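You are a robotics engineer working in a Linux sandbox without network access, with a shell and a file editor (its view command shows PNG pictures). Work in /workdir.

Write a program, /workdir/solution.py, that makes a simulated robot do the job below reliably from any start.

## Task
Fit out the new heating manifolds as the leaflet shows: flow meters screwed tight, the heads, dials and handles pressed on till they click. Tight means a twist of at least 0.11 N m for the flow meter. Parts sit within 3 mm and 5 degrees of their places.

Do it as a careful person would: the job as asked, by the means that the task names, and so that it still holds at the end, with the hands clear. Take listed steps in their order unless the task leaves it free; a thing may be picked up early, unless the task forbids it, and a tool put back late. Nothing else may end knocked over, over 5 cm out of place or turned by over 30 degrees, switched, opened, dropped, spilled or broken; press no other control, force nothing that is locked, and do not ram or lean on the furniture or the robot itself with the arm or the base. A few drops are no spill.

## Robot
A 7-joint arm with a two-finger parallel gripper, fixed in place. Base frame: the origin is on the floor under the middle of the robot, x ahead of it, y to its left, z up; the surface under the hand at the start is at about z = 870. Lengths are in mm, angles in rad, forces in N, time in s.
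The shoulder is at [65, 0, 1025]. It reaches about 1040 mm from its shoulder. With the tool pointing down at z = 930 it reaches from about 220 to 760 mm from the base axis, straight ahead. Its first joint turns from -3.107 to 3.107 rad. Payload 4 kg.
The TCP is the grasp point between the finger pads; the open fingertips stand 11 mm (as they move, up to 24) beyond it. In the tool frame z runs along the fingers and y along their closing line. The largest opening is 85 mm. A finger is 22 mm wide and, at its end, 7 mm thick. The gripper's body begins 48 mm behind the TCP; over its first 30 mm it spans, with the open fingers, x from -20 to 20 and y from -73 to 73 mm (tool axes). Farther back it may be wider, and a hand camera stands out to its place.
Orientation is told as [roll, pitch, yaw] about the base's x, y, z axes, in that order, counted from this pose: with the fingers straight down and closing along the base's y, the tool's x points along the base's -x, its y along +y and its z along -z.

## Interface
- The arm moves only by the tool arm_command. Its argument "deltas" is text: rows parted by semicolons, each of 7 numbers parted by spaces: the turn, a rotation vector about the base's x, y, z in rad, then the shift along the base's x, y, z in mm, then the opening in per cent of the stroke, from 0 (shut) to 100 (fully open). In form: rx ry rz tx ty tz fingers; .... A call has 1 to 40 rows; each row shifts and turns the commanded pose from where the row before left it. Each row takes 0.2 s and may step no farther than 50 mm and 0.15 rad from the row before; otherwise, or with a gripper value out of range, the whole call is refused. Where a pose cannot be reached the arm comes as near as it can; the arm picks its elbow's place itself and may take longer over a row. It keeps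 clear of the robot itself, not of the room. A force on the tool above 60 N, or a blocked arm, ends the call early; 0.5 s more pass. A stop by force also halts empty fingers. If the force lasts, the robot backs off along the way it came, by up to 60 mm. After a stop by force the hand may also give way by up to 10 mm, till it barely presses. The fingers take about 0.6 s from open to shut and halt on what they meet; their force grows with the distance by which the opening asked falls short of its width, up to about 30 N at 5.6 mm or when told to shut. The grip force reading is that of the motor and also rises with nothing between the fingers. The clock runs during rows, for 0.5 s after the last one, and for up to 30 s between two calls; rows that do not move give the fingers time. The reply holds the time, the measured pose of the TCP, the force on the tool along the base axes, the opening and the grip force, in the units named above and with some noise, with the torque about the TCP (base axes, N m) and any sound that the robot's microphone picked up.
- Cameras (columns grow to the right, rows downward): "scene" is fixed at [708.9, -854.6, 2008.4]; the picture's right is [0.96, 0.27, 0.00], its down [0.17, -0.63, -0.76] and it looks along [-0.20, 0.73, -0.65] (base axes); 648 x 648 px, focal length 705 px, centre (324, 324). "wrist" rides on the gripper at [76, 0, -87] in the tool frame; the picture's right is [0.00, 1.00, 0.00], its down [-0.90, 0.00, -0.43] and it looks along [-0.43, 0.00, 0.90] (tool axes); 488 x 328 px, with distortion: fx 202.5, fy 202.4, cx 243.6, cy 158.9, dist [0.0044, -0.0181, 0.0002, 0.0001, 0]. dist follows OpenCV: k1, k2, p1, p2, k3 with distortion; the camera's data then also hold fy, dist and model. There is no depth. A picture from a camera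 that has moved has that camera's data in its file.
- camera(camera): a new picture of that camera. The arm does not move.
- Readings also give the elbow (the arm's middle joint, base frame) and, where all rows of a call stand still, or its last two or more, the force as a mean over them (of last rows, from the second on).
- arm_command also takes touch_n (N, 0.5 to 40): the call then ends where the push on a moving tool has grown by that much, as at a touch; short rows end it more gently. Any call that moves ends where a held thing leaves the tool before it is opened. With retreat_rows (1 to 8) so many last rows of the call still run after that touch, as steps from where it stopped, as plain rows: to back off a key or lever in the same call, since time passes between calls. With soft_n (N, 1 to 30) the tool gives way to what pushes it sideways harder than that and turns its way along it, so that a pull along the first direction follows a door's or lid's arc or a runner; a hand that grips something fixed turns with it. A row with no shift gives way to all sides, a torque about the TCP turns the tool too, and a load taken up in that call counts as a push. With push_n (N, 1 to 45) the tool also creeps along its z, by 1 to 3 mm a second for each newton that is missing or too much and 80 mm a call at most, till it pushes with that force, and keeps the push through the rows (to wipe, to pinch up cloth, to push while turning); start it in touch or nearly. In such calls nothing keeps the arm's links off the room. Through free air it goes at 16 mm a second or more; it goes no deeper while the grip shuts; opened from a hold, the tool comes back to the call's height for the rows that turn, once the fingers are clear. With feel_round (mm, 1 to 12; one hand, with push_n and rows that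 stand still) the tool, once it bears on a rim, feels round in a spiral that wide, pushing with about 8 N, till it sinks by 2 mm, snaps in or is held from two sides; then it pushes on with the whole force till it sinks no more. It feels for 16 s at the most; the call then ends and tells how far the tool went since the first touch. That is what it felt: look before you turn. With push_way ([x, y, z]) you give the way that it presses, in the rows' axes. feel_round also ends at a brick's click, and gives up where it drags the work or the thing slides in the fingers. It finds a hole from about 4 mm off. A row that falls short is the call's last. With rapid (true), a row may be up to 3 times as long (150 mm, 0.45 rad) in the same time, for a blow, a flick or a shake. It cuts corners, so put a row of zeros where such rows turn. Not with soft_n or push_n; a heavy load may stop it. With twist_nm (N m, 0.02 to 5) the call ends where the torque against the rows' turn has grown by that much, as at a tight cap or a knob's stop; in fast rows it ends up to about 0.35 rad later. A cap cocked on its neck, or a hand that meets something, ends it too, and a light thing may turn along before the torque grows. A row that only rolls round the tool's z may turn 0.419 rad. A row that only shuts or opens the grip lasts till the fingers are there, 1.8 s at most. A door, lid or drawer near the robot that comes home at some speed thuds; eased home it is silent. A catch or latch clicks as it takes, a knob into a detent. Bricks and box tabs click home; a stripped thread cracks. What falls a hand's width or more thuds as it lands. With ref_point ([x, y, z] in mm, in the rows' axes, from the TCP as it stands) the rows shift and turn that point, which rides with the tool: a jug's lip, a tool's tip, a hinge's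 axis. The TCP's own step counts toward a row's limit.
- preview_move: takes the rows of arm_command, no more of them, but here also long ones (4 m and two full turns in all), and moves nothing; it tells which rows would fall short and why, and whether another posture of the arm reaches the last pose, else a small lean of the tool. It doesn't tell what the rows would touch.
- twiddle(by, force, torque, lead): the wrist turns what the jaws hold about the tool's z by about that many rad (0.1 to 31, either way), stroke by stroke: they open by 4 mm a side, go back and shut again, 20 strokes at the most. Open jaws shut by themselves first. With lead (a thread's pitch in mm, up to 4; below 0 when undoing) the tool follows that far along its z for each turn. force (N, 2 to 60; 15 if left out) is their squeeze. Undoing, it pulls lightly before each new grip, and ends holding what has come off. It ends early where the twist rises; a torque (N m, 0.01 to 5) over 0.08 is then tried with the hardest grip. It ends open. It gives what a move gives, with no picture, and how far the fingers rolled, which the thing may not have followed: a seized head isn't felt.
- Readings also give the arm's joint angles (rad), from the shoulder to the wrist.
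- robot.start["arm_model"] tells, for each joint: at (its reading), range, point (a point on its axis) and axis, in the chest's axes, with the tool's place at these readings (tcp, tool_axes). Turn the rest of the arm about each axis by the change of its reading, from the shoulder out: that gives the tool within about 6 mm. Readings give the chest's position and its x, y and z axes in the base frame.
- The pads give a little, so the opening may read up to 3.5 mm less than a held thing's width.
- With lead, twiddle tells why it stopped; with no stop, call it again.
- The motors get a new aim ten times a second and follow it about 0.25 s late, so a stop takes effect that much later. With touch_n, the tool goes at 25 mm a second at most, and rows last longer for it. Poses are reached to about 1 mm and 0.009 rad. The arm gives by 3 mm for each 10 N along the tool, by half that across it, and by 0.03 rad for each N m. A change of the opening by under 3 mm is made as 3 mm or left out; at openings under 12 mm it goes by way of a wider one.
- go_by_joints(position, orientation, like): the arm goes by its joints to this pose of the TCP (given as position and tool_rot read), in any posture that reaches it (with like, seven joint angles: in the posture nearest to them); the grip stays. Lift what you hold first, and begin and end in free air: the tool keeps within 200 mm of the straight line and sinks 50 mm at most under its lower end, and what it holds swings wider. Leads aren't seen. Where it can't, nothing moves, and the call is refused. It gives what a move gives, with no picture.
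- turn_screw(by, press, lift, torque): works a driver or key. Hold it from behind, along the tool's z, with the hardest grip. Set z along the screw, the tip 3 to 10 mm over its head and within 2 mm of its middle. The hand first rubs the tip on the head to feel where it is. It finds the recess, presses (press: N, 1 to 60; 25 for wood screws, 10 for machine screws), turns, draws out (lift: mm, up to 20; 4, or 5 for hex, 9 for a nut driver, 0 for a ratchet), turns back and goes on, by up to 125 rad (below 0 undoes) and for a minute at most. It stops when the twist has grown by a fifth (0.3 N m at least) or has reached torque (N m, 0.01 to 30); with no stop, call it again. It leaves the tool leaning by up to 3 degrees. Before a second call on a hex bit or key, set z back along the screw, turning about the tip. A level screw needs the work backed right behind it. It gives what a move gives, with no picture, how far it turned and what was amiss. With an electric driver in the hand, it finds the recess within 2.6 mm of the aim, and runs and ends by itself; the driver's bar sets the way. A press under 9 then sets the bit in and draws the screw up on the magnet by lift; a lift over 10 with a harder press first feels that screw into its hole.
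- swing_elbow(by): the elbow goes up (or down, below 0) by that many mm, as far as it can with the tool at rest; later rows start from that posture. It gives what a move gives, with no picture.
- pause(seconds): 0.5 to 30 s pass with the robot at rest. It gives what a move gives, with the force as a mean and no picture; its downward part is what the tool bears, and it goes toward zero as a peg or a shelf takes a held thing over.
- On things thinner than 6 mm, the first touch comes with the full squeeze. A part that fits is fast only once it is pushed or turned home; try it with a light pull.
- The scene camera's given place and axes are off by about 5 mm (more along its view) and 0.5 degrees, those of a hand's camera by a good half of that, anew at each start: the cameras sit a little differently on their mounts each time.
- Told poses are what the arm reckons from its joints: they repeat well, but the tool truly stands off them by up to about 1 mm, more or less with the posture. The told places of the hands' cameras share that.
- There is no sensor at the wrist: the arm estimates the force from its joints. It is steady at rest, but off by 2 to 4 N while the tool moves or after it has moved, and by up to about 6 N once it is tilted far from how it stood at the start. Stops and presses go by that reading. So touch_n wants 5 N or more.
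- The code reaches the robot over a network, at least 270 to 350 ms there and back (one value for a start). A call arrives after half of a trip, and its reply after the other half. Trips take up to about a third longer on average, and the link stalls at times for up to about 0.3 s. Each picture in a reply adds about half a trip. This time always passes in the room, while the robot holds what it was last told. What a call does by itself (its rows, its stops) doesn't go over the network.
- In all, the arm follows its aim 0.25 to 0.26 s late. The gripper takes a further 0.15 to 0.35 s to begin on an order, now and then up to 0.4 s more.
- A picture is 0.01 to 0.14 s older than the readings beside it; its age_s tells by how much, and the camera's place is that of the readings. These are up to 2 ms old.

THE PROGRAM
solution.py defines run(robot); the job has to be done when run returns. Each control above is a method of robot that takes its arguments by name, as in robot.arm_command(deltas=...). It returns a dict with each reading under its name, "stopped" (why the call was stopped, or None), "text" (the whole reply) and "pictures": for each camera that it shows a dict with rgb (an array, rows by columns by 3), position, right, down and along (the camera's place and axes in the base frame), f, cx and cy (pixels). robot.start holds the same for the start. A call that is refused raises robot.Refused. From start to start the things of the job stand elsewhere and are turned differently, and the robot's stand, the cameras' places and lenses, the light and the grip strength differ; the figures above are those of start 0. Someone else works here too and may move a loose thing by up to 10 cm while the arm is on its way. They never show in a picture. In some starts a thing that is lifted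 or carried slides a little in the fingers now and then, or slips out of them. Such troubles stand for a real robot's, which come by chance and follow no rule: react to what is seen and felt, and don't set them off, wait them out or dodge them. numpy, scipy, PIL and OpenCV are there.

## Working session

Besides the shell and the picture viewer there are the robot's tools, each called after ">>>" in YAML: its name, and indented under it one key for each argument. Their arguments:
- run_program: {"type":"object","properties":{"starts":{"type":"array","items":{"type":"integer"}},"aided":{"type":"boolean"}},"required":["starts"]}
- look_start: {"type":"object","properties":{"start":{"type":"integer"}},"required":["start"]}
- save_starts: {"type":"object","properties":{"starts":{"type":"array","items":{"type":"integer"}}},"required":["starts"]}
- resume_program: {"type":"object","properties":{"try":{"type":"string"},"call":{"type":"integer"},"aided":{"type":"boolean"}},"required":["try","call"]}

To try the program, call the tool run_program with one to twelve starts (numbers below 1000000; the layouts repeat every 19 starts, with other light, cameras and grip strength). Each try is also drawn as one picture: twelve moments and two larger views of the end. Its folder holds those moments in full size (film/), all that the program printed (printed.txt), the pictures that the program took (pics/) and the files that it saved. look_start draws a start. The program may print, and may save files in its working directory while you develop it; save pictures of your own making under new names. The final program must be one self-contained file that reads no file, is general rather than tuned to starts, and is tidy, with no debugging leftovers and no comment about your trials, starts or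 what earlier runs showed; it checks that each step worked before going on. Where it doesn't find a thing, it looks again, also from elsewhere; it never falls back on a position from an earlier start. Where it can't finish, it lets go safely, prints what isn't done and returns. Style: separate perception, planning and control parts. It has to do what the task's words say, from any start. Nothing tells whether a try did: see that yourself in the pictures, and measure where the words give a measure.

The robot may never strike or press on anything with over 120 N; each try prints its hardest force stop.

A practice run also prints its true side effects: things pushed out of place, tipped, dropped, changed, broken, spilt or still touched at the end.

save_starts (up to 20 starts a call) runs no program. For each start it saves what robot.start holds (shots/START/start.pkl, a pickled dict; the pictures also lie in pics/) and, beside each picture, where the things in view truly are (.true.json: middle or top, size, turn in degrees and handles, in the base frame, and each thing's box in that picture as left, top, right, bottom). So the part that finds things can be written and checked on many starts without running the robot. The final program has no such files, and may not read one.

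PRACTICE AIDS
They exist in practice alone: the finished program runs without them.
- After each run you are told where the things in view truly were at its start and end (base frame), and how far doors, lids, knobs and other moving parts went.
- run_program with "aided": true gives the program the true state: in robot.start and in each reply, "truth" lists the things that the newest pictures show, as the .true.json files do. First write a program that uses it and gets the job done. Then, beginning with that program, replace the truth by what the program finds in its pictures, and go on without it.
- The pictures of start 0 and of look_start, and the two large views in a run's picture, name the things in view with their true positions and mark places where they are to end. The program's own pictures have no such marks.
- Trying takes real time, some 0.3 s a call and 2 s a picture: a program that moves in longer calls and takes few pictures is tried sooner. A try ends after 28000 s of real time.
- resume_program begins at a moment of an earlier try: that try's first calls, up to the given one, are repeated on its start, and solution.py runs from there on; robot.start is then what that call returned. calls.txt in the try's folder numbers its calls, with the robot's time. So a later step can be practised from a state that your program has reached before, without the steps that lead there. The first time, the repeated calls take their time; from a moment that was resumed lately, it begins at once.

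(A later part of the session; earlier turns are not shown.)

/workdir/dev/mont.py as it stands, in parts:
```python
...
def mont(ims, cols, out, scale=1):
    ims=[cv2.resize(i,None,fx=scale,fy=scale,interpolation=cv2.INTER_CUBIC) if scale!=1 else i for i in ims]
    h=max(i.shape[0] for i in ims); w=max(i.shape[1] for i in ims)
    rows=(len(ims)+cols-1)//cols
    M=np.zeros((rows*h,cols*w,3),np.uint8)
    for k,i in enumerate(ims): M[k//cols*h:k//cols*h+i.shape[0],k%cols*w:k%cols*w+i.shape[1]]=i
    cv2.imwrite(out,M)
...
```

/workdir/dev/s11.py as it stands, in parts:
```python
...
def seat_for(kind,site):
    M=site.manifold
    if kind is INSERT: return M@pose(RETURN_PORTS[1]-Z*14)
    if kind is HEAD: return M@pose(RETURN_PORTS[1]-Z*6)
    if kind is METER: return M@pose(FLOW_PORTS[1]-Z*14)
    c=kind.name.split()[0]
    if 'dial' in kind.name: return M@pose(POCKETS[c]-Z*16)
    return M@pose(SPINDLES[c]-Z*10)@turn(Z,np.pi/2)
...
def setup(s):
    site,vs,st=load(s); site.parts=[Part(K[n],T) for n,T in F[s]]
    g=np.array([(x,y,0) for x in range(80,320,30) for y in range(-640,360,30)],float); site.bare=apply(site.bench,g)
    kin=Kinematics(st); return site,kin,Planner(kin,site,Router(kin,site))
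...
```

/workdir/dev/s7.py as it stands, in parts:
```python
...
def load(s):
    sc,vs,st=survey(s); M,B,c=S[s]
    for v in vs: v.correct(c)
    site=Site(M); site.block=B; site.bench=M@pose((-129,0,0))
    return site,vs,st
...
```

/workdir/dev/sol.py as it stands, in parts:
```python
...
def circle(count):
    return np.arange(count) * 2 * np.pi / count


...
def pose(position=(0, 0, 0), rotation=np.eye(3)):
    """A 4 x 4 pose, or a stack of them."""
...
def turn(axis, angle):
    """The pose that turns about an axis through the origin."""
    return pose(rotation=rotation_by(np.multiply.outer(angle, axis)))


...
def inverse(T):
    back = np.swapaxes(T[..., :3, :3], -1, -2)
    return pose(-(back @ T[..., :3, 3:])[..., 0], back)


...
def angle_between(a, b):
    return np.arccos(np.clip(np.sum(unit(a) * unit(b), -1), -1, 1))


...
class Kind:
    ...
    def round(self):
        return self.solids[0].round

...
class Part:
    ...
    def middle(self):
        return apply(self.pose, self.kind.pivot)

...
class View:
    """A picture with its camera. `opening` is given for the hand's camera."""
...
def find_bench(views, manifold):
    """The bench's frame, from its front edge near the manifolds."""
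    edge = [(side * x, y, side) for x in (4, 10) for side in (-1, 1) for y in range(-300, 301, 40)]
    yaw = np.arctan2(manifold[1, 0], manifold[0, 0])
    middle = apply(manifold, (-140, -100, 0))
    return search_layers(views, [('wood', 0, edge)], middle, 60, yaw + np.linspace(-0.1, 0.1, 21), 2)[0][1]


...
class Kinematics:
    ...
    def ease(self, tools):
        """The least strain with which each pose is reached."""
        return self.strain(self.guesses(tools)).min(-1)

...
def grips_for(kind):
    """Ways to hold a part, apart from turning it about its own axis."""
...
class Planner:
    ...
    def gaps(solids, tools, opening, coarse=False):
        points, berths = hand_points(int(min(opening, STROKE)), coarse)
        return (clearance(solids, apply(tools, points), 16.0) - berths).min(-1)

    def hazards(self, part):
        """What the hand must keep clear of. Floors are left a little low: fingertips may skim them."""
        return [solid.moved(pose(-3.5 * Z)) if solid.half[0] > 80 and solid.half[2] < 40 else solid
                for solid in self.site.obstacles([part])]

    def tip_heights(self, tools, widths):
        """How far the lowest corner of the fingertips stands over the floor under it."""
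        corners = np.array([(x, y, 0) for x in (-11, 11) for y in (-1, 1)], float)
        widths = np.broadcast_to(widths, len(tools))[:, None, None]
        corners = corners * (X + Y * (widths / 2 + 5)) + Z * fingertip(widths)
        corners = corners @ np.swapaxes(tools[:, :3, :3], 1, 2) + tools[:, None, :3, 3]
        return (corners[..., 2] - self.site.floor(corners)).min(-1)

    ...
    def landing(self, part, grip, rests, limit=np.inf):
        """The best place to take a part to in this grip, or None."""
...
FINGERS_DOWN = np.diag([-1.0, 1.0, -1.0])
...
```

```bash
cd /workdir && export OMP_NUM_THREADS=1 && cat > dev/s13.py <<'EOF'
from s11 import *
site,kin,pl=setup(int(sys.argv[1]))
for p in site.parts:
    if 'handle' not in p.kind.name: continue
    kind=p.kind; grips=grips_for(kind)
    print(kind.name,np.degrees(p.tilt),p.middle.round(),len(grips),[(g.width,round(np.degrees(g.slant))) for g in grips][::12])
    spins = p.pose @ turn(Z, circle(2))
    tools = (spins[:, None] @ np.array([grip.tool for grip in grips])).reshape(-1, 4, 4)
    numbers = np.tile(np.arange(len(grips)), len(spins))
    lean = angle_between(tools[:, :3, 2], -Z)
    usable = (lean < 1.2) & (np.abs(tools[:, 2, 1]) < 0.5)
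    widths = np.array([grip.width for grip in grips])[numbers]
    th=pl.tip_heights(tools,widths); e=kin.ease(tools)
    rests=pl.rests(p,seat_for(kind,site))
    for i in np.flatnonzero(usable&(th>1.2)):
        g=grips[numbers[i]]
        L=pl.landing(p,g,rests)
        print(' ',g.width,round(np.degrees(g.slant)),'lean',round(np.degrees(lean[i])),'tip %.1f'%th[i],'gc %.1f'%g.cost,'ease %.1f'%e[i],'gap %.1f'%pl.gaps(pl.hazards(p),tools[i],g.width+9), L and (L.manner,round(L.cost,1),round(np.degrees(angle_between(L.pose[:3,2],Z)))))
    break
EOF
python3 dev/s13.py 2
```

```text
blue handle 90.00086803146866 [ 409. -588.  878.] 1042 [(16, 0), (16, 0), (16, 15), (16, 15), (16, 30), (16, 30), (16, 45), (16, 60), (16, 60), (16, 75), (16, 75), (16, 90), (16, 105), (16, 105), (16, 120), (16, 120), (16, 135), (16, 150), (16, 150), (16, 165), (16, 165), (16, 180), (16, 0), (16, 0), (16, 15), (16, 15), (16, 30), (16, 45), (16, 45), (16, 60), (16, 60), (16, 75), (16, 90), (16, 90), (16, 105), (16, 105), (16, 120), (16, 135), (16, 135), (16, 150), (16, 150), (16, 165), (16, 180), (16, 180), (54, 0), (54, 0), (54, 15), (54, 30), (54, 30), (54, 45), (54, 45), (54, 60), (54, 75), (54, 75), (54, 90), (54, 90), (54, 105), (54, 120), (54, 120), (54, 135), (54, 135), (54, 150), (54, 165), (54, 165), (54, 180), (54, 180), (54, 0), (54, 15), (54, 15), (54, 30), (54, 30), (54, 45), (54, 60), (54, 60), (54, 75), (54, 75), (54, 90), (54, 105), (54, 105), (54, 120), (54, 120), (54, 135), (54, 150), (54, 150), (54, 165), (54, 165), (54, 180)]
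  54 30 lean 60 tip 3.3 gc 1.9 ease 0.2 gap -17.3 (np.str_('flat'), np.float64(3.9), 0)
  54 30 lean 60 tip 2.5 gc 1.5 ease 0.2 gap -18.0 (np.str_('flat'), np.float64(3.9), 0)
  54 30 lean 60 tip 1.8 gc 1.3 ease 0.2 gap -18.8 (np.str_('flat'), np.float64(3.9), 0)
  54 45 lean 45 tip 1.3 gc 1.4 ease 0.1 gap 5.3 (np.str_('flat'), np.float64(4.2), 0)
  54 45 lean 45 tip 3.4 gc 2.0 ease 0.1 gap 7.4 (np.str_('flat'), np.float64(4.2), 0)
  54 45 lean 45 tip 2.3 gc 1.5 ease 0.1 gap 6.3 (np.str_('flat'), np.float64(4.3), 0)
  54 45 lean 45 tip 1.3 gc 1.3 ease 0.1 gap 5.3 (np.str_('flat'), np.float64(4.4), 0)
  54 60 lean 30 tip 2.3 gc 1.4 ease 0.1 gap 6.6 (np.str_('flat'), np.float64(5.1), 0)
  54 60 lean 30 tip 3.8 gc 1.9 ease 0.1 gap 8.1 (np.str_('flat'), np.float64(5.2), 0)
  54 60 lean 30 tip 2.5 gc 1.5 ease 0.1 gap 6.8 (np.str_('flat'), np.float64(5.4), 0)
  54 60 lean 30 tip 1.2 gc 1.3 ease 0.1 gap 5.5 (np.str_('flat'), np.float64(5.5), 0)
  54 75 lean 15 tip 1.7 gc 1.3 ease 0.0 gap 6.2 (np.str_('flat'), np.float64(8.6), 90)
  54 75 lean 15 tip 2.7 gc 1.2 ease 0.0 gap 7.2 (np.str_('flat'), np.float64(8.5), 90)
  54 75 lean 15 tip 3.8 gc 1.4 ease 0.0 gap 8.3 (np.str_('flat'), np.float64(8.4), 90)
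  54 75 lean 15 tip 4.5 gc 1.8 ease 0.0 gap 9.1 (np.str_('flat'), np.float64(8.4), 90)
  54 75 lean 15 tip 1.3 gc 1.0 ease 0.0 gap 5.8 (np.str_('flat'), np.float64(8.7), 90)
  54 75 lean 15 tip 2.3 gc 1.1 ease 0.0 gap 6.8 (np.str_('flat'), np.float64(8.6), 90)
  54 75 lean 15 tip 3.1 gc 1.4 ease 0.0 gap 7.6 (np.str_('flat'), np.float64(8.5), 90)
  54 75 lean 15 tip 1.6 gc 1.2 ease 0.0 gap 6.2 (np.str_('flat'), np.float64(8.7), 90)
  54 90 lean 0 tip 5.5 gc 1.8 ease 0.0 gap 10.0 (np.str_('flat'), np.float64(8.3), 90)
  54 90 lean 0 tip 5.5 gc 1.4 ease 0.0 gap 10.0 (np.str_('flat'), np.float64(8.3), 90)
  54 90 lean 0 tip 5.5 gc 1.2 ease 0.0 gap 10.0 (np.str_('flat'), np.float64(8.3), 90)
  54 90 lean 0 tip 5.5 gc 1.4 ease 0.0 gap 10.0 (np.str_('flat'), np.float64(8.3), 90)
  54 90 lean 0 tip 5.5 gc 1.7 ease 0.0 gap 10.0 (np.str_('flat'), np.float64(8.3), 90)
  54 90 lean 0 tip 4.0 gc 1.4 ease 0.0 gap 8.6 (np.str_('flat'), np.float64(8.4), 90)
  54 90 lean 0 tip 4.0 gc 1.1 ease 0.0 gap 8.6 (np.str_('flat'), np.float64(8.4), 90)
  54 90 lean 0 tip 4.0 gc 1.0 ease 0.0 gap 8.6 (np.str_('flat'), np.float64(8.4), 90)
  54 90 lean 0 tip 4.0 gc 1.1 ease 0.0 gap 8.6 (np.str_('flat'), np.float64(8.4), 90)
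  54 90 lean 0 tip 4.0 gc 1.3 ease 0.0 gap 8.6 (np.str_('flat'), np.float64(8.4), 90)
  54 90 lean 0 tip 2.5 gc 1.2 ease 0.0 gap 7.1 (np.str_('flat'), np.float64(8.5), 90)
  54 90 lean 0 tip 2.5 gc 1.0 ease 0.0 gap 7.1 (np.str_('flat'), np.float64(8.5), 90)
  54 90 lean 0 tip 2.5 gc 0.8 ease 0.0 gap 7.1 (np.str_('flat'), np.float64(8.5), 90)
  54 90 lean 0 tip 2.5 gc 0.9 ease 0.0 gap 7.1 (np.str_('flat'), np.float64(8.5), 90)
  54 90 lean 0 tip 2.5 gc 1.1 ease 0.0 gap 7.1 (np.str_('flat'), np.float64(8.5), 90)
  54 105 lean 15 tip 4.5 gc 1.9 ease inf gap 9.1 (np.str_('flat'), np.float64(8.5), 90)
  54 105 lean 15 tip 3.8 gc 1.4 ease inf gap 8.3 (np.str_('flat'), np.float64(8.5), 90)
  54 105 lean 15 tip 2.7 gc 1.2 ease inf gap 7.2 (np.str_('flat'), np.float64(8.6), 90)
  54 105 lean 15 tip 1.7 gc 1.3 ease inf gap 6.2 (np.str_('flat'), np.float64(8.7), 90)
  54 105 lean 15 tip 3.1 gc 1.5 ease inf gap 7.6 (np.str_('flat'), np.float64(8.6), 90)
  54 105 lean 15 tip 2.3 gc 1.1 ease inf gap 6.8 (np.str_('flat'), np.float64(8.6), 90)
  54 105 lean 15 tip 1.3 gc 1.0 ease inf gap 5.8 (np.str_('flat'), np.float64(8.8), 90)
  54 105 lean 15 tip 1.6 gc 1.3 ease inf gap 6.2 (np.str_('flat'), np.float64(8.7), 90)
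  54 120 lean 30 tip 3.8 gc 1.9 ease inf gap 8.1 (np.str_('flat'), np.float64(8.6), 90)
  54 120 lean 30 tip 2.3 gc 1.3 ease inf gap 6.6 (np.str_('flat'), np.float64(8.8), 90)
  54 120 lean 30 tip 2.5 gc 1.5 ease inf gap 6.8 (np.str_('flat'), np.float64(8.7), 90)
  54 120 lean 30 tip 1.2 gc 1.3 ease inf gap 5.5 (np.str_('flat'), np.float64(9.0), 90)
  54 135 lean 45 tip 3.4 gc 1.9 ease inf gap 7.4 (np.str_('flat'), np.float64(9.1), 90)
  54 135 lean 45 tip 1.3 gc 1.3 ease inf gap 5.3 (np.str_('flat'), np.float64(9.4), 90)
  54 135 lean 45 tip 2.3 gc 1.5 ease inf gap 6.3 (np.str_('flat'), np.float64(9.2), 90)
  54 135 lean 45 tip 1.3 gc 1.3 ease inf gap 5.3 (np.str_('flat'), np.float64(9.4), 90)
  54 150 lean 60 tip 3.3 gc 1.8 ease inf gap 6.9 (np.str_('flat'), np.float64(10.0), 90)
  54 150 lean 60 tip 2.5 gc 1.5 ease inf gap 6.1 (np.str_('flat'), np.float64(10.1), 90)
  54 150 lean 60 tip 1.8 gc 1.3 ease inf gap 5.4 (np.str_('flat'), np.float64(10.2), 90)
  54 30 lean 60 tip 3.3 gc 1.9 ease 0.2 gap 6.5 (np.str_('flat'), np.float64(4.3), 0)
  54 30 lean 60 tip 2.5 gc 1.5 ease 0.2 gap 6.1 (np.str_('flat'), np.float64(4.3), 0)
  54 30 lean 60 tip 1.8 gc 1.3 ease 0.2 gap 5.4 (np.str_('flat'), np.float64(4.3), 0)
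  54 45 lean 45 tip 3.4 gc 2.0 ease 0.1 gap 7.4 (np.str_('flat'), np.float64(4.7), 0)
  54 45 lean 45 tip 1.3 gc 1.4 ease 0.1 gap 5.3 (np.str_('flat'), np.float64(4.7), 0)
  54 45 lean 45 tip 2.3 gc 1.5 ease 0.1 gap 6.3 (np.str_('flat'), np.float64(4.7), 0)
  54 45 lean 45 tip 1.3 gc 1.3 ease 0.1 gap 5.3 (np.str_('flat'), np.float64(4.8), 0)
  54 60 lean 30 tip 3.8 gc 1.9 ease 0.1 gap 8.1 (np.str_('flat'), np.float64(5.7), 0)
  54 60 lean 30 tip 2.3 gc 1.4 ease 0.1 gap 6.6 (np.str_('flat'), np.float64(5.7), 0)
  54 60 lean 30 tip 2.5 gc 1.5 ease 0.1 gap 6.8 (np.str_('flat'), np.float64(5.8), 0)
  54 60 lean 30 tip 1.2 gc 1.3 ease 0.1 gap 5.5 (np.str_('flat'), np.float64(6.1), 0)
  54 75 lean 15 tip 4.5 gc 1.8 ease 0.0 gap 9.1 (np.str_('flat'), np.float64(8.4), 90)
  54 75 lean 15 tip 3.8 gc 1.4 ease 0.0 gap 8.3 (np.str_('flat'), np.float64(8.4), 90)
  54 75 lean 15 tip 2.7 gc 1.2 ease 0.0 gap 7.2 (np.str_('flat'), np.float64(8.5), 90)
  54 75 lean 15 tip 1.7 gc 1.3 ease 0.0 gap 6.2 (np.str_('flat'), np.float64(8.6), 90)
  54 75 lean 15 tip 3.1 gc 1.4 ease 0.0 gap 7.6 (np.str_('flat'), np.float64(8.5), 90)
  54 75 lean 15 tip 2.3 gc 1.1 ease 0.0 gap 6.8 (np.str_('flat'), np.float64(8.6), 90)
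  54 75 lean 15 tip 1.3 gc 1.0 ease 0.0 gap 5.8 (np.str_('flat'), np.float64(8.7), 90)
  54 75 lean 15 tip 1.6 gc 1.2 ease 0.0 gap 6.2 (np.str_('flat'), np.float64(8.7), 90)
  54 90 lean 0 tip 5.5 gc 1.7 ease 0.0 gap 10.0 (np.str_('flat'), np.float64(8.3), 90)
  54 90 lean 0 tip 5.5 gc 1.4 ease 0.0 gap 10.0 (np.str_('flat'), np.float64(8.3), 90)
  54 90 lean 0 tip 5.5 gc 1.2 ease 0.0 gap 10.0 (np.str_('flat'), np.float64(8.3), 90)
  54 90 lean 0 tip 5.5 gc 1.4 ease 0.0 gap 10.0 (np.str_('flat'), np.float64(8.3), 90)
  54 90 lean 0 tip 5.5 gc 1.8 ease 0.0 gap 10.0 (np.str_('flat'), np.float64(8.3), 90)
  54 90 lean 0 tip 4.0 gc 1.3 ease 0.0 gap 8.6 (np.str_('flat'), np.float64(8.4), 90)
  54 90 lean 0 tip 4.0 gc 1.1 ease 0.0 gap 8.6 (np.str_('flat'), np.float64(8.4), 90)
  54 90 lean 0 tip 4.0 gc 1.0 ease 0.0 gap 8.6 (np.str_('flat'), np.float64(8.4), 90)
  54 90 lean 0 tip 4.0 gc 1.1 ease 0.0 gap 8.6 (np.str_('flat'), np.float64(8.4), 90)
  54 90 lean 0 tip 4.0 gc 1.4 ease 0.0 gap 8.6 (np.str_('flat'), np.float64(8.4), 90)
  54 90 lean 0 tip 2.5 gc 1.1 ease 0.0 gap 7.1 (np.str_('flat'), np.float64(8.5), 90)
  54 90 lean 0 tip 2.5 gc 0.9 ease 0.0 gap 7.1 (np.str_('flat'), np.float64(8.5), 90)
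  54 90 lean 0 tip 2.5 gc 0.8 ease 0.0 gap 7.1 (np.str_('flat'), np.float64(8.5), 90)
  54 90 lean 0 tip 2.5 gc 1.0 ease 0.0 gap 7.1 (np.str_('flat'), np.float64(8.5), 90)
  54 90 lean 0 tip 2.5 gc 1.2 ease 0.0 gap 7.1 (np.str_('flat'), np.float64(8.5), 90)
  54 105 lean 15 tip 1.7 gc 1.3 ease inf gap 6.2 (np.str_('flat'), np.float64(8.7), 90)
  54 105 lean 15 tip 2.7 gc 1.2 ease inf gap 7.2 (np.str_('flat'), np.float64(8.6), 90)
  54 105 lean 15 tip 3.8 gc 1.4 ease inf gap 8.3 (np.str_('flat'), np.float64(8.5), 90)
  54 105 lean 15 tip 4.5 gc 1.9 ease inf gap 9.1 (np.str_('flat'), np.float64(8.5), 90)
  54 105 lean 15 tip 1.3 gc 1.0 ease inf gap 5.8 (np.str_('flat'), np.float64(8.8), 90)
  54 105 lean 15 tip 2.3 gc 1.1 ease inf gap 6.8 (np.str_('flat'), np.float64(8.6), 90)
  54 105 lean 15 tip 3.1 gc 1.5 ease inf gap 7.6 (np.str_('flat'), np.float64(8.6), 90)
  54 105 lean 15 tip 1.6 gc 1.3 ease inf gap 6.2 (np.str_('flat'), np.float64(8.7), 90)
  54 120 lean 30 tip 2.3 gc 1.3 ease inf gap 6.6 (np.str_('flat'), np.float64(9.2), 90)
  54 120 lean 30 tip 3.8 gc 1.9 ease inf gap 8.1 (np.str_('flat'), np.float64(9.0), 90)
  54 120 lean 30 tip 2.5 gc 1.5 ease inf gap 6.8 (np.str_('flat'), np.float64(9.1), 90)
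  54 120 lean 30 tip 1.2 gc 1.3 ease inf gap 5.5 (np.str_('flat'), np.float64(9.4), 90)
  54 135 lean 45 tip 1.3 gc 1.3 ease inf gap 5.3 (np.str_('flat'), np.float64(9.8), 90)
  54 135 lean 45 tip 3.4 gc 1.9 ease inf gap 7.4 (np.str_('flat'), np.float64(9.5), 90)
  54 135 lean 45 tip 2.3 gc 1.5 ease inf gap 6.3 (np.str_('flat'), np.float64(9.6), 90)
  54 135 lean 45 tip 1.3 gc 1.3 ease inf gap 5.3 (np.str_('flat'), np.float64(9.8), 90)
  54 150 lean 60 tip 3.3 gc 1.8 ease inf gap -17.3 None
  54 150 lean 60 tip 2.5 gc 1.5 ease inf gap -18.0 None
  54 150 lean 60 tip 1.8 gc 1.3 ease inf gap -18.8 None
```

```bash
cd /workdir && export OMP_NUM_THREADS=1 && (python3 dev/s11.py "range(0,10)" > /tmp/a.txt & python3 dev/s11.py "range(10,19)" > /tmp/b.txt; wait; cat /tmp/a.txt /tmp/b.txt)
```

```text
0 head90[ 150. -449.] c9.2 w40/56 sl105 flat90 8.9s; meter99[ 1. 12.] c17.7 w66/75 sl90 flat99 1.0s; meter90[ 41. 125.] c13.8 w66/75 sl90 flat99 0.7s; handle88[ 218. -530.   11.] NONE 0.6s
1 meter99[ 75. 122.] c11.3 w18/34 sl105 flat99 0.7s; handle90[  71. -644.    8.] NONE 0.1s; handle180[ 175. -450.   12.] NONE 0.2s
2 meter99[-111.  270.] c11.9 w18/23 sl75 hole0 1.0s; handle90[ 225. -620.    7.] NONE 0.1s
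3 head90[ 117. -323.] c7.1 w40/56 sl60 flat0 6.0s; meter99[ 102. -135.] c12.4 w66/82 sl90 flat99 2.7s; meter99[ 97. -42.] c11.6 w27/36 sl105 flat99 1.1s; dial46[ -65. -236.   32.] NONE 0.2s; handle92[ -72. -583.] c12.3 w54/59 sl45 flat0 1.6s
4 head90[  74. -471.] c6.8 w40/56 sl60 flat0 4.3s; meter99[ 96. 322.] c11.7 w66/82 sl90 flat99 0.4s; meter99[ 9. 10.] c12.4 w66/82 sl90 flat99 0.5s
5 head90[ 243. -464.] c12.4 w40/56 sl45 flat0 3.7s; meter99[ 1. 23. 27.] NONE 0.3s; meter99[-109.  -29.] c10.7 w27/43 sl105 flat99 1.0s; meter80[-108.  199.] c14.3 w66/82 sl90 flat99 0.5s; dial180[-55. 396.] c12.0 w40/56 sl135 flat90 1.3s
6 meter99[-79. 355.] c11.7 w27/43 sl105 flat99 3.9s; dial46[-33. 173.] c6.4 w40/56 sl30 hole0 14.1s; handle87[  97. -480.] c11.7 w54/70 sl105 flat90 0.3s
7 head90[ -80. -602.] c8.9 w40/56 sl90 flat90 11.1s; dial46[-64. -31.  32.] NONE 0.4s
8 meter99[ 97. -66.] c11.0 w18/34 sl105 flat99 1.1s
9 meter99[  99. -132.] c10.7 w27/43 sl90 flat99 1.3s; handle91[  87. -322.] c11.1 w54/70 sl90 flat90 0.2s
10 meter99[74. 64.] c13.0 w66/82 sl90 flat99 0.5s; dial180[144. 205.] c12.0 w40/56 sl135 flat90 2.1s; handle90[ 230. -386.    6.] NONE 0.5s
11 insert3[-59. 427.] c2.6 w22/38 sl15 fit0 12.4s; head90[ 138. -490.] c7.7 w40/56 sl75 flat0 4.1s; meter84[-104.  234.] c12.3 w66/82 sl90 flat99 0.7s
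12 insert0[ 32. 133.  19.] NONE 0.6s; insert0[175. 178.] c2.6 w22/38 sl15 fit0 4.3s; meter99[170. 323.] c10.8 w27/43 sl105 flat99 0.7s; meter99[ 4. 12. 27.] NONE 0.3s; meter99[ -5. 105.] c13.1 w27/43 sl105 flat99 1.2s; meter97[-71. 108.] c11.5 w27/43 sl105 flat99 0.9s; dial180[-63. 396.] c11.8 w40/56 sl135 flat90 1.3s; handle90[ 100. -294.    7.] NONE 0.1s; handle99[ 181. -314.] c10.9 w54/70 sl105 flat90 0.2s
13 meter99[169.  99.] c12.2 w27/32 sl75 hole0 1.1s
14 insert0[ 11. 389.] c2.6 w22/38 sl15 fit0 11.6s; meter99[ 84. 121.] c10.7 w27/43 sl105 flat99 0.5s; meter99[105. -75.] c11.2 w27/36 sl105 flat99 1.5s; meter99[100. 227.] c11.3 w18/34 sl105 flat99 1.1s; handle180[  -7. -155.   24.] NONE 0.2s
15 meter99[ 70. 352.] c12.1 w27/36 sl90 flat99 1.3s; handle87[ 179. -275.    7.] NONE 0.1s
16 meter99[-2.  8.] c12.2 w66/82 sl90 flat99 0.6s; meter95[-107.  229.] c13.4 w66/82 sl90 flat99 0.4s; handle90[  39. -344.] c10.5 w54/63 sl75 flat0 0.3s
17 insert90[-112.  182.] c14.4 w36/45 sl90 flat79 0.4s; meter99[-4. 26. 27.] NONE 0.3s; meter99[ 54. 346.] c11.4 w66/82 sl90 flat99 0.7s; dial180[-94. 391.] c11.9 w40/56 sl135 flat90 1.3s
18 meter99[127. -37.] c11.6 w18/34 sl105 flat99 1.9s; meter99[ 96. -97.] c11.6 w66/82 sl90 flat99 1.7s; dial180[ 54. 394.] c11.7 w40/56 sl135 flat90 1.2s; handle83[ 226. -404.    7.] NONE 0.1s
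```

```bash
cd /workdir && cat dev/collect.py dev/s3.py dev/mont.py; cat dev/t1.py | head -80
```

```text
import pickle
class Site0:
    def furniture(self):
        return moved([box((0, 900), (-2000, 2000), (-60, 0)), KNOBS], self.bench)
    def skyline(self):
        return self.furniture() + moved([box((-30, 900), (-2000, 2000), (0, 70))], self.bench) + moved([box((-90, 90), (-310, 110), (0, 90))], self.manifold)
class Rec:
    def __init__(s, robot):
        s.r = robot; s.start = robot.start; s.Refused = robot.Refused; s.log = [('start', {}, robot.start)]
    def __getattr__(s, name):
        def f(**kw):
            try: r = getattr(s.r, name)(**kw)
            except s.Refused as e:
                s.log.append((name, kw, 'refused ' + str(e))); raise
            s.log.append((name, kw, r)); return r
        return f
def run(robot):
    robot = Rec(robot)
    arm = Arm(robot); kin = Kinematics(robot.start); site = Site()
    found = spot_manifold([View(robot.start['pictures']['scene'])])
    site.manifold = [T for _, T in found if T[:3, 0] @ unit(T[:3, 3] - kin.shoulder) > 0][0]
    site.bench = site.manifold @ pose((-130, 0, 0))
    router = Router(kin, site); pts = hand_points(85, True); M = site.manifold
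    plan = [((0, -100, 40), 300, Z, X), ((0, -170, 60), 190, Z, -Y), ((0, -110, 60), 200, Z + 0.6 * X, Y), ((0, 20, 50), 190, Z, X), ((0, 210, 20), 210, Z + 0.5 * X, -Y), ((0, 230, 20), 220, Z, Y),
            ((40, 450, 0), 290, Z, Y), ((130, 270, 0), 290, Z, Y), ((130, 60, 0), 290, Z, -Y), ((130, -150, 0), 290, Z, -Y), ((40, -360, 0), 290, Z, -Y), ((40, -560, 0), 290, Z, -Y)]
    for target, d, side, up in plan:
        for q in router.outlooks(apply(M, target), d, arm.joints, pts, M[:3, :3] @ side, M[:3, :3] @ up):
            route = router.route(arm.joints, q, pts)
            if route: break
        for goal in route:
            start = arm.joints; n = int(np.abs(goal - start).max() / 1.2) + 1
            for w in np.linspace(start, goal, n + 1)[1:]:
                try: arm.swing(kin.forward(w)[0], w)
                except Trouble as e: print(e, start, w)
                if np.abs(arm.joints - w).max() > 0.25 or arm.stopped: print('off', w.round(2), arm.joints, arm.stopped)
        arm.look()
    pickle.dump(robot.log, open('log.pkl', 'wb'))
from data import *
import time
out={}
for s in range(19):
    sc,vs,st=survey(s); t=time.time()
    M=[T for _,T in spot_manifold([sc]) if T[:3,0]@unit(T[:3,3]-(60,0,1025))>0][0]
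    yaw=np.arctan2(M[1,0],M[0,0])
    sM,M=search_layers(vs[:4],manifold_landmarks(),M[:2,3],60,yaw+np.arange(-6,7)*0.02,2)[0]
    yaw=np.arctan2(M[1,0],M[0,0])
    r=search_layers(vs[:1]+vs[3:6],block_landmarks(),apply(M,(0,165,0)),90,yaw+np.arange(-8,9)*0.03,2); sB,B=r[0]
    (M2,B2),c,n=calibrate(vs[:6],[M,B],[MANIFOLD_RINGS,BLOCK_RINGS])
    sg,ms=calibrate.debug
    rel=inverse(M2)@B2
    print(s,'%.1f %.1f'%(sM,sB),M2[:3,3].round(1),'yaw %.2f'%np.degrees(np.arctan2(M2[1,0],M2[0,0])),'blk',rel[:3,3].round(1),'%.2f'%np.degrees(np.arctan2(rel[1,0],rel[0,0])),c[:3,3].round(1),n,len(ms),'med %.2f'%np.median(norm(ms)),'%.1fs'%(time.time()-t))
    out[s]=(M2,B2,c)
pickle.dump(out,open('/workdir/dev/sites.pkl','wb'))
import cv2, sys, numpy as np
def mont(ims, cols, out, scale=1):
    ims=[cv2.resize(i,None,fx=scale,fy=scale,interpolation=cv2.INTER_CUBIC) if scale!=1 else i for i in ims]
    h=max(i.shape[0] for i in ims); w=max(i.shape[1] for i in ims)
    rows=(len(ims)+cols-1)//cols
    M=np.zeros((rows*h,cols*w,3),np.uint8)
    for k,i in enumerate(ims): M[k//cols*h:k//cols*h+i.shape[0],k%cols*w:k%cols*w+i.shape[1]]=i
    cv2.imwrite(out,M)
if __name__=='__main__':
    mont([cv2.imread(f) for f in sys.argv[4:]],int(sys.argv[2]),sys.argv[1],float(sys.argv[3]))
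from sol import *
import pickle,time
from mont import mont
ims=[]
for s in range(19):
    d=pickle.load(open(f'shots/{s}/start.pkl','rb')); v=View(d['pictures']['scene'])
    t=time.time(); r=spot_manifold([v]); T=r[0][1]
    print(s,[round(float(x[0]),1) for x in r],T[:2,3],np.degrees(np.arctan2(T[1,0],T[0,0])).round(),round(time.time()-t,1))
    im=np.ascontiguousarray(v.rgb[...,::-1]); u=v.project(apply(T,np.array(FLOW_PORTS+RETURN_PORTS+list(SPINDLES.values()))))
    for p in u: cv2.circle(im,tuple(p.astype(int)),2,(0,255,0),-1)
    c=u.mean(0).astype(int); ims.append(im[c[1]-100:c[1]+100,c[0]-100:c[0]+100])
mont(ims,7,'dev/a.png')
```

```bash
cd /workdir && export OMP_NUM_THREADS=1 && cat > dev/s14.py <<'EOF'
from s7 import *
ims=[]
for s in range(19):
    site,vs,st=load(s)
    p=st['pictures']['wrist']; v=View(p,85)
    tool=pose(st['position'],Rotation.from_euler('xyz',st['tool_rot']).as_matrix()@FINGERS_DOWN)
    m=inverse(tool)@v.told
    t=time.time(); b=find_bench(vs,site.manifold); r=inverse(site.manifold)@b
    print(s,m[:3,3].round(1),m[:3,2].round(3),v.focal.round(1),v.rgb.shape,'bench',r[0,3].round(1),np.degrees(np.arctan2(r[1,0],r[0,0])).round(1),'%.1f'%(time.time()-t))
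    if s%3==0: ims.append(vs[6].rgb[...,::-1])
mont(ims[:6],3,'dev/a.png')
EOF
python3 dev/s14.py
```

```text
0 [ 75.9  -0.2 -87.3] [-0.43  -0.001  0.903] [202.5 202.4] (328, 488, 3) bench -131.6 -0.0 0.3
1 [ 76.   -0.6 -87.5] [-0.429  0.002  0.903] [202.5 202.4] (328, 488, 3) bench -131.9 -0.0 0.2
2 [ 76.1  -0.5 -87.1] [-0.43   0.001  0.903] [202.5 202.4] (328, 488, 3) bench -130.0 0.0 0.2
3 [ 75.9   0.5 -86.9] [-0.429 -0.001  0.903] [202.5 202.4] (328, 488, 3) bench -132.0 -0.0 0.3
4 [ 76.7  -0.4 -87.3] [-0.429 -0.001  0.904] [202.5 202.4] (328, 488, 3) bench -130.1 -0.0 0.2
5 [ 76.9   0.1 -87.2] [-0.43  -0.     0.903] [202.5 202.4] (328, 488, 3) bench -129.9 -0.0 0.2
6 [ 75.7  -0.4 -87.3] [-0.429  0.001  0.903] [202.5 202.4] (328, 488, 3) bench -130.1 0.0 0.2
7 [ 75.7  -0.3 -87.2] [-0.431 -0.001  0.903] [202.5 202.4] (328, 488, 3) bench -131.4 -0.6 0.2
8 [ 75.9  -0.4 -87. ] [-0.43   0.001  0.903] [202.5 202.4] (328, 488, 3) bench -129.9 -0.0 0.2
9 [ 77.1  -0.4 -87.3] [-0.43   0.     0.903] [202.5 202.4] (328, 488, 3) bench -132.0 0.6 0.2
10 [ 76.7  -0.  -87.1] [-0.43   0.001  0.903] [202.5 202.4] (328, 488, 3) bench -132.0 0.0 0.2
11 [ 75.9   0.6 -87.5] [-0.429  0.001  0.903] [202.5 202.4] (328, 488, 3) bench -136.0 1.7 0.2
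12 [ 75.7  -0.  -87.1] [-0.431  0.001  0.902] [202.5 202.4] (328, 488, 3) bench -130.0 0.0 0.2
13 [ 75.8  -0.3 -87.4] [-0.43   0.     0.903] [202.5 202.4] (328, 488, 3) bench -129.9 0.0 0.2
14 [ 76.2   0.6 -87.3] [-0.432 -0.     0.902] [202.5 202.4] (328, 488, 3) bench -132.0 -0.6 0.2
15 [ 76.8  -0.2 -87.4] [-0.429  0.001  0.903] [202.5 202.4] (328, 488, 3) bench -130.1 -0.0 0.2
16 [ 76.6  -0.6 -87. ] [-0.43  -0.001  0.903] [202.5 202.4] (328, 488, 3) bench -132.0 -0.0 0.2
17 [ 76.3   0.7 -87.4] [-0.43  -0.001  0.903] [202.5 202.4] (328, 488, 3) bench -130.0 0.0 0.2
18 [ 77.1   0.1 -87.3] [-0.43  -0.     0.903] [202.5 202.4] (328, 488, 3) bench -130.1 0.6 0.2
```

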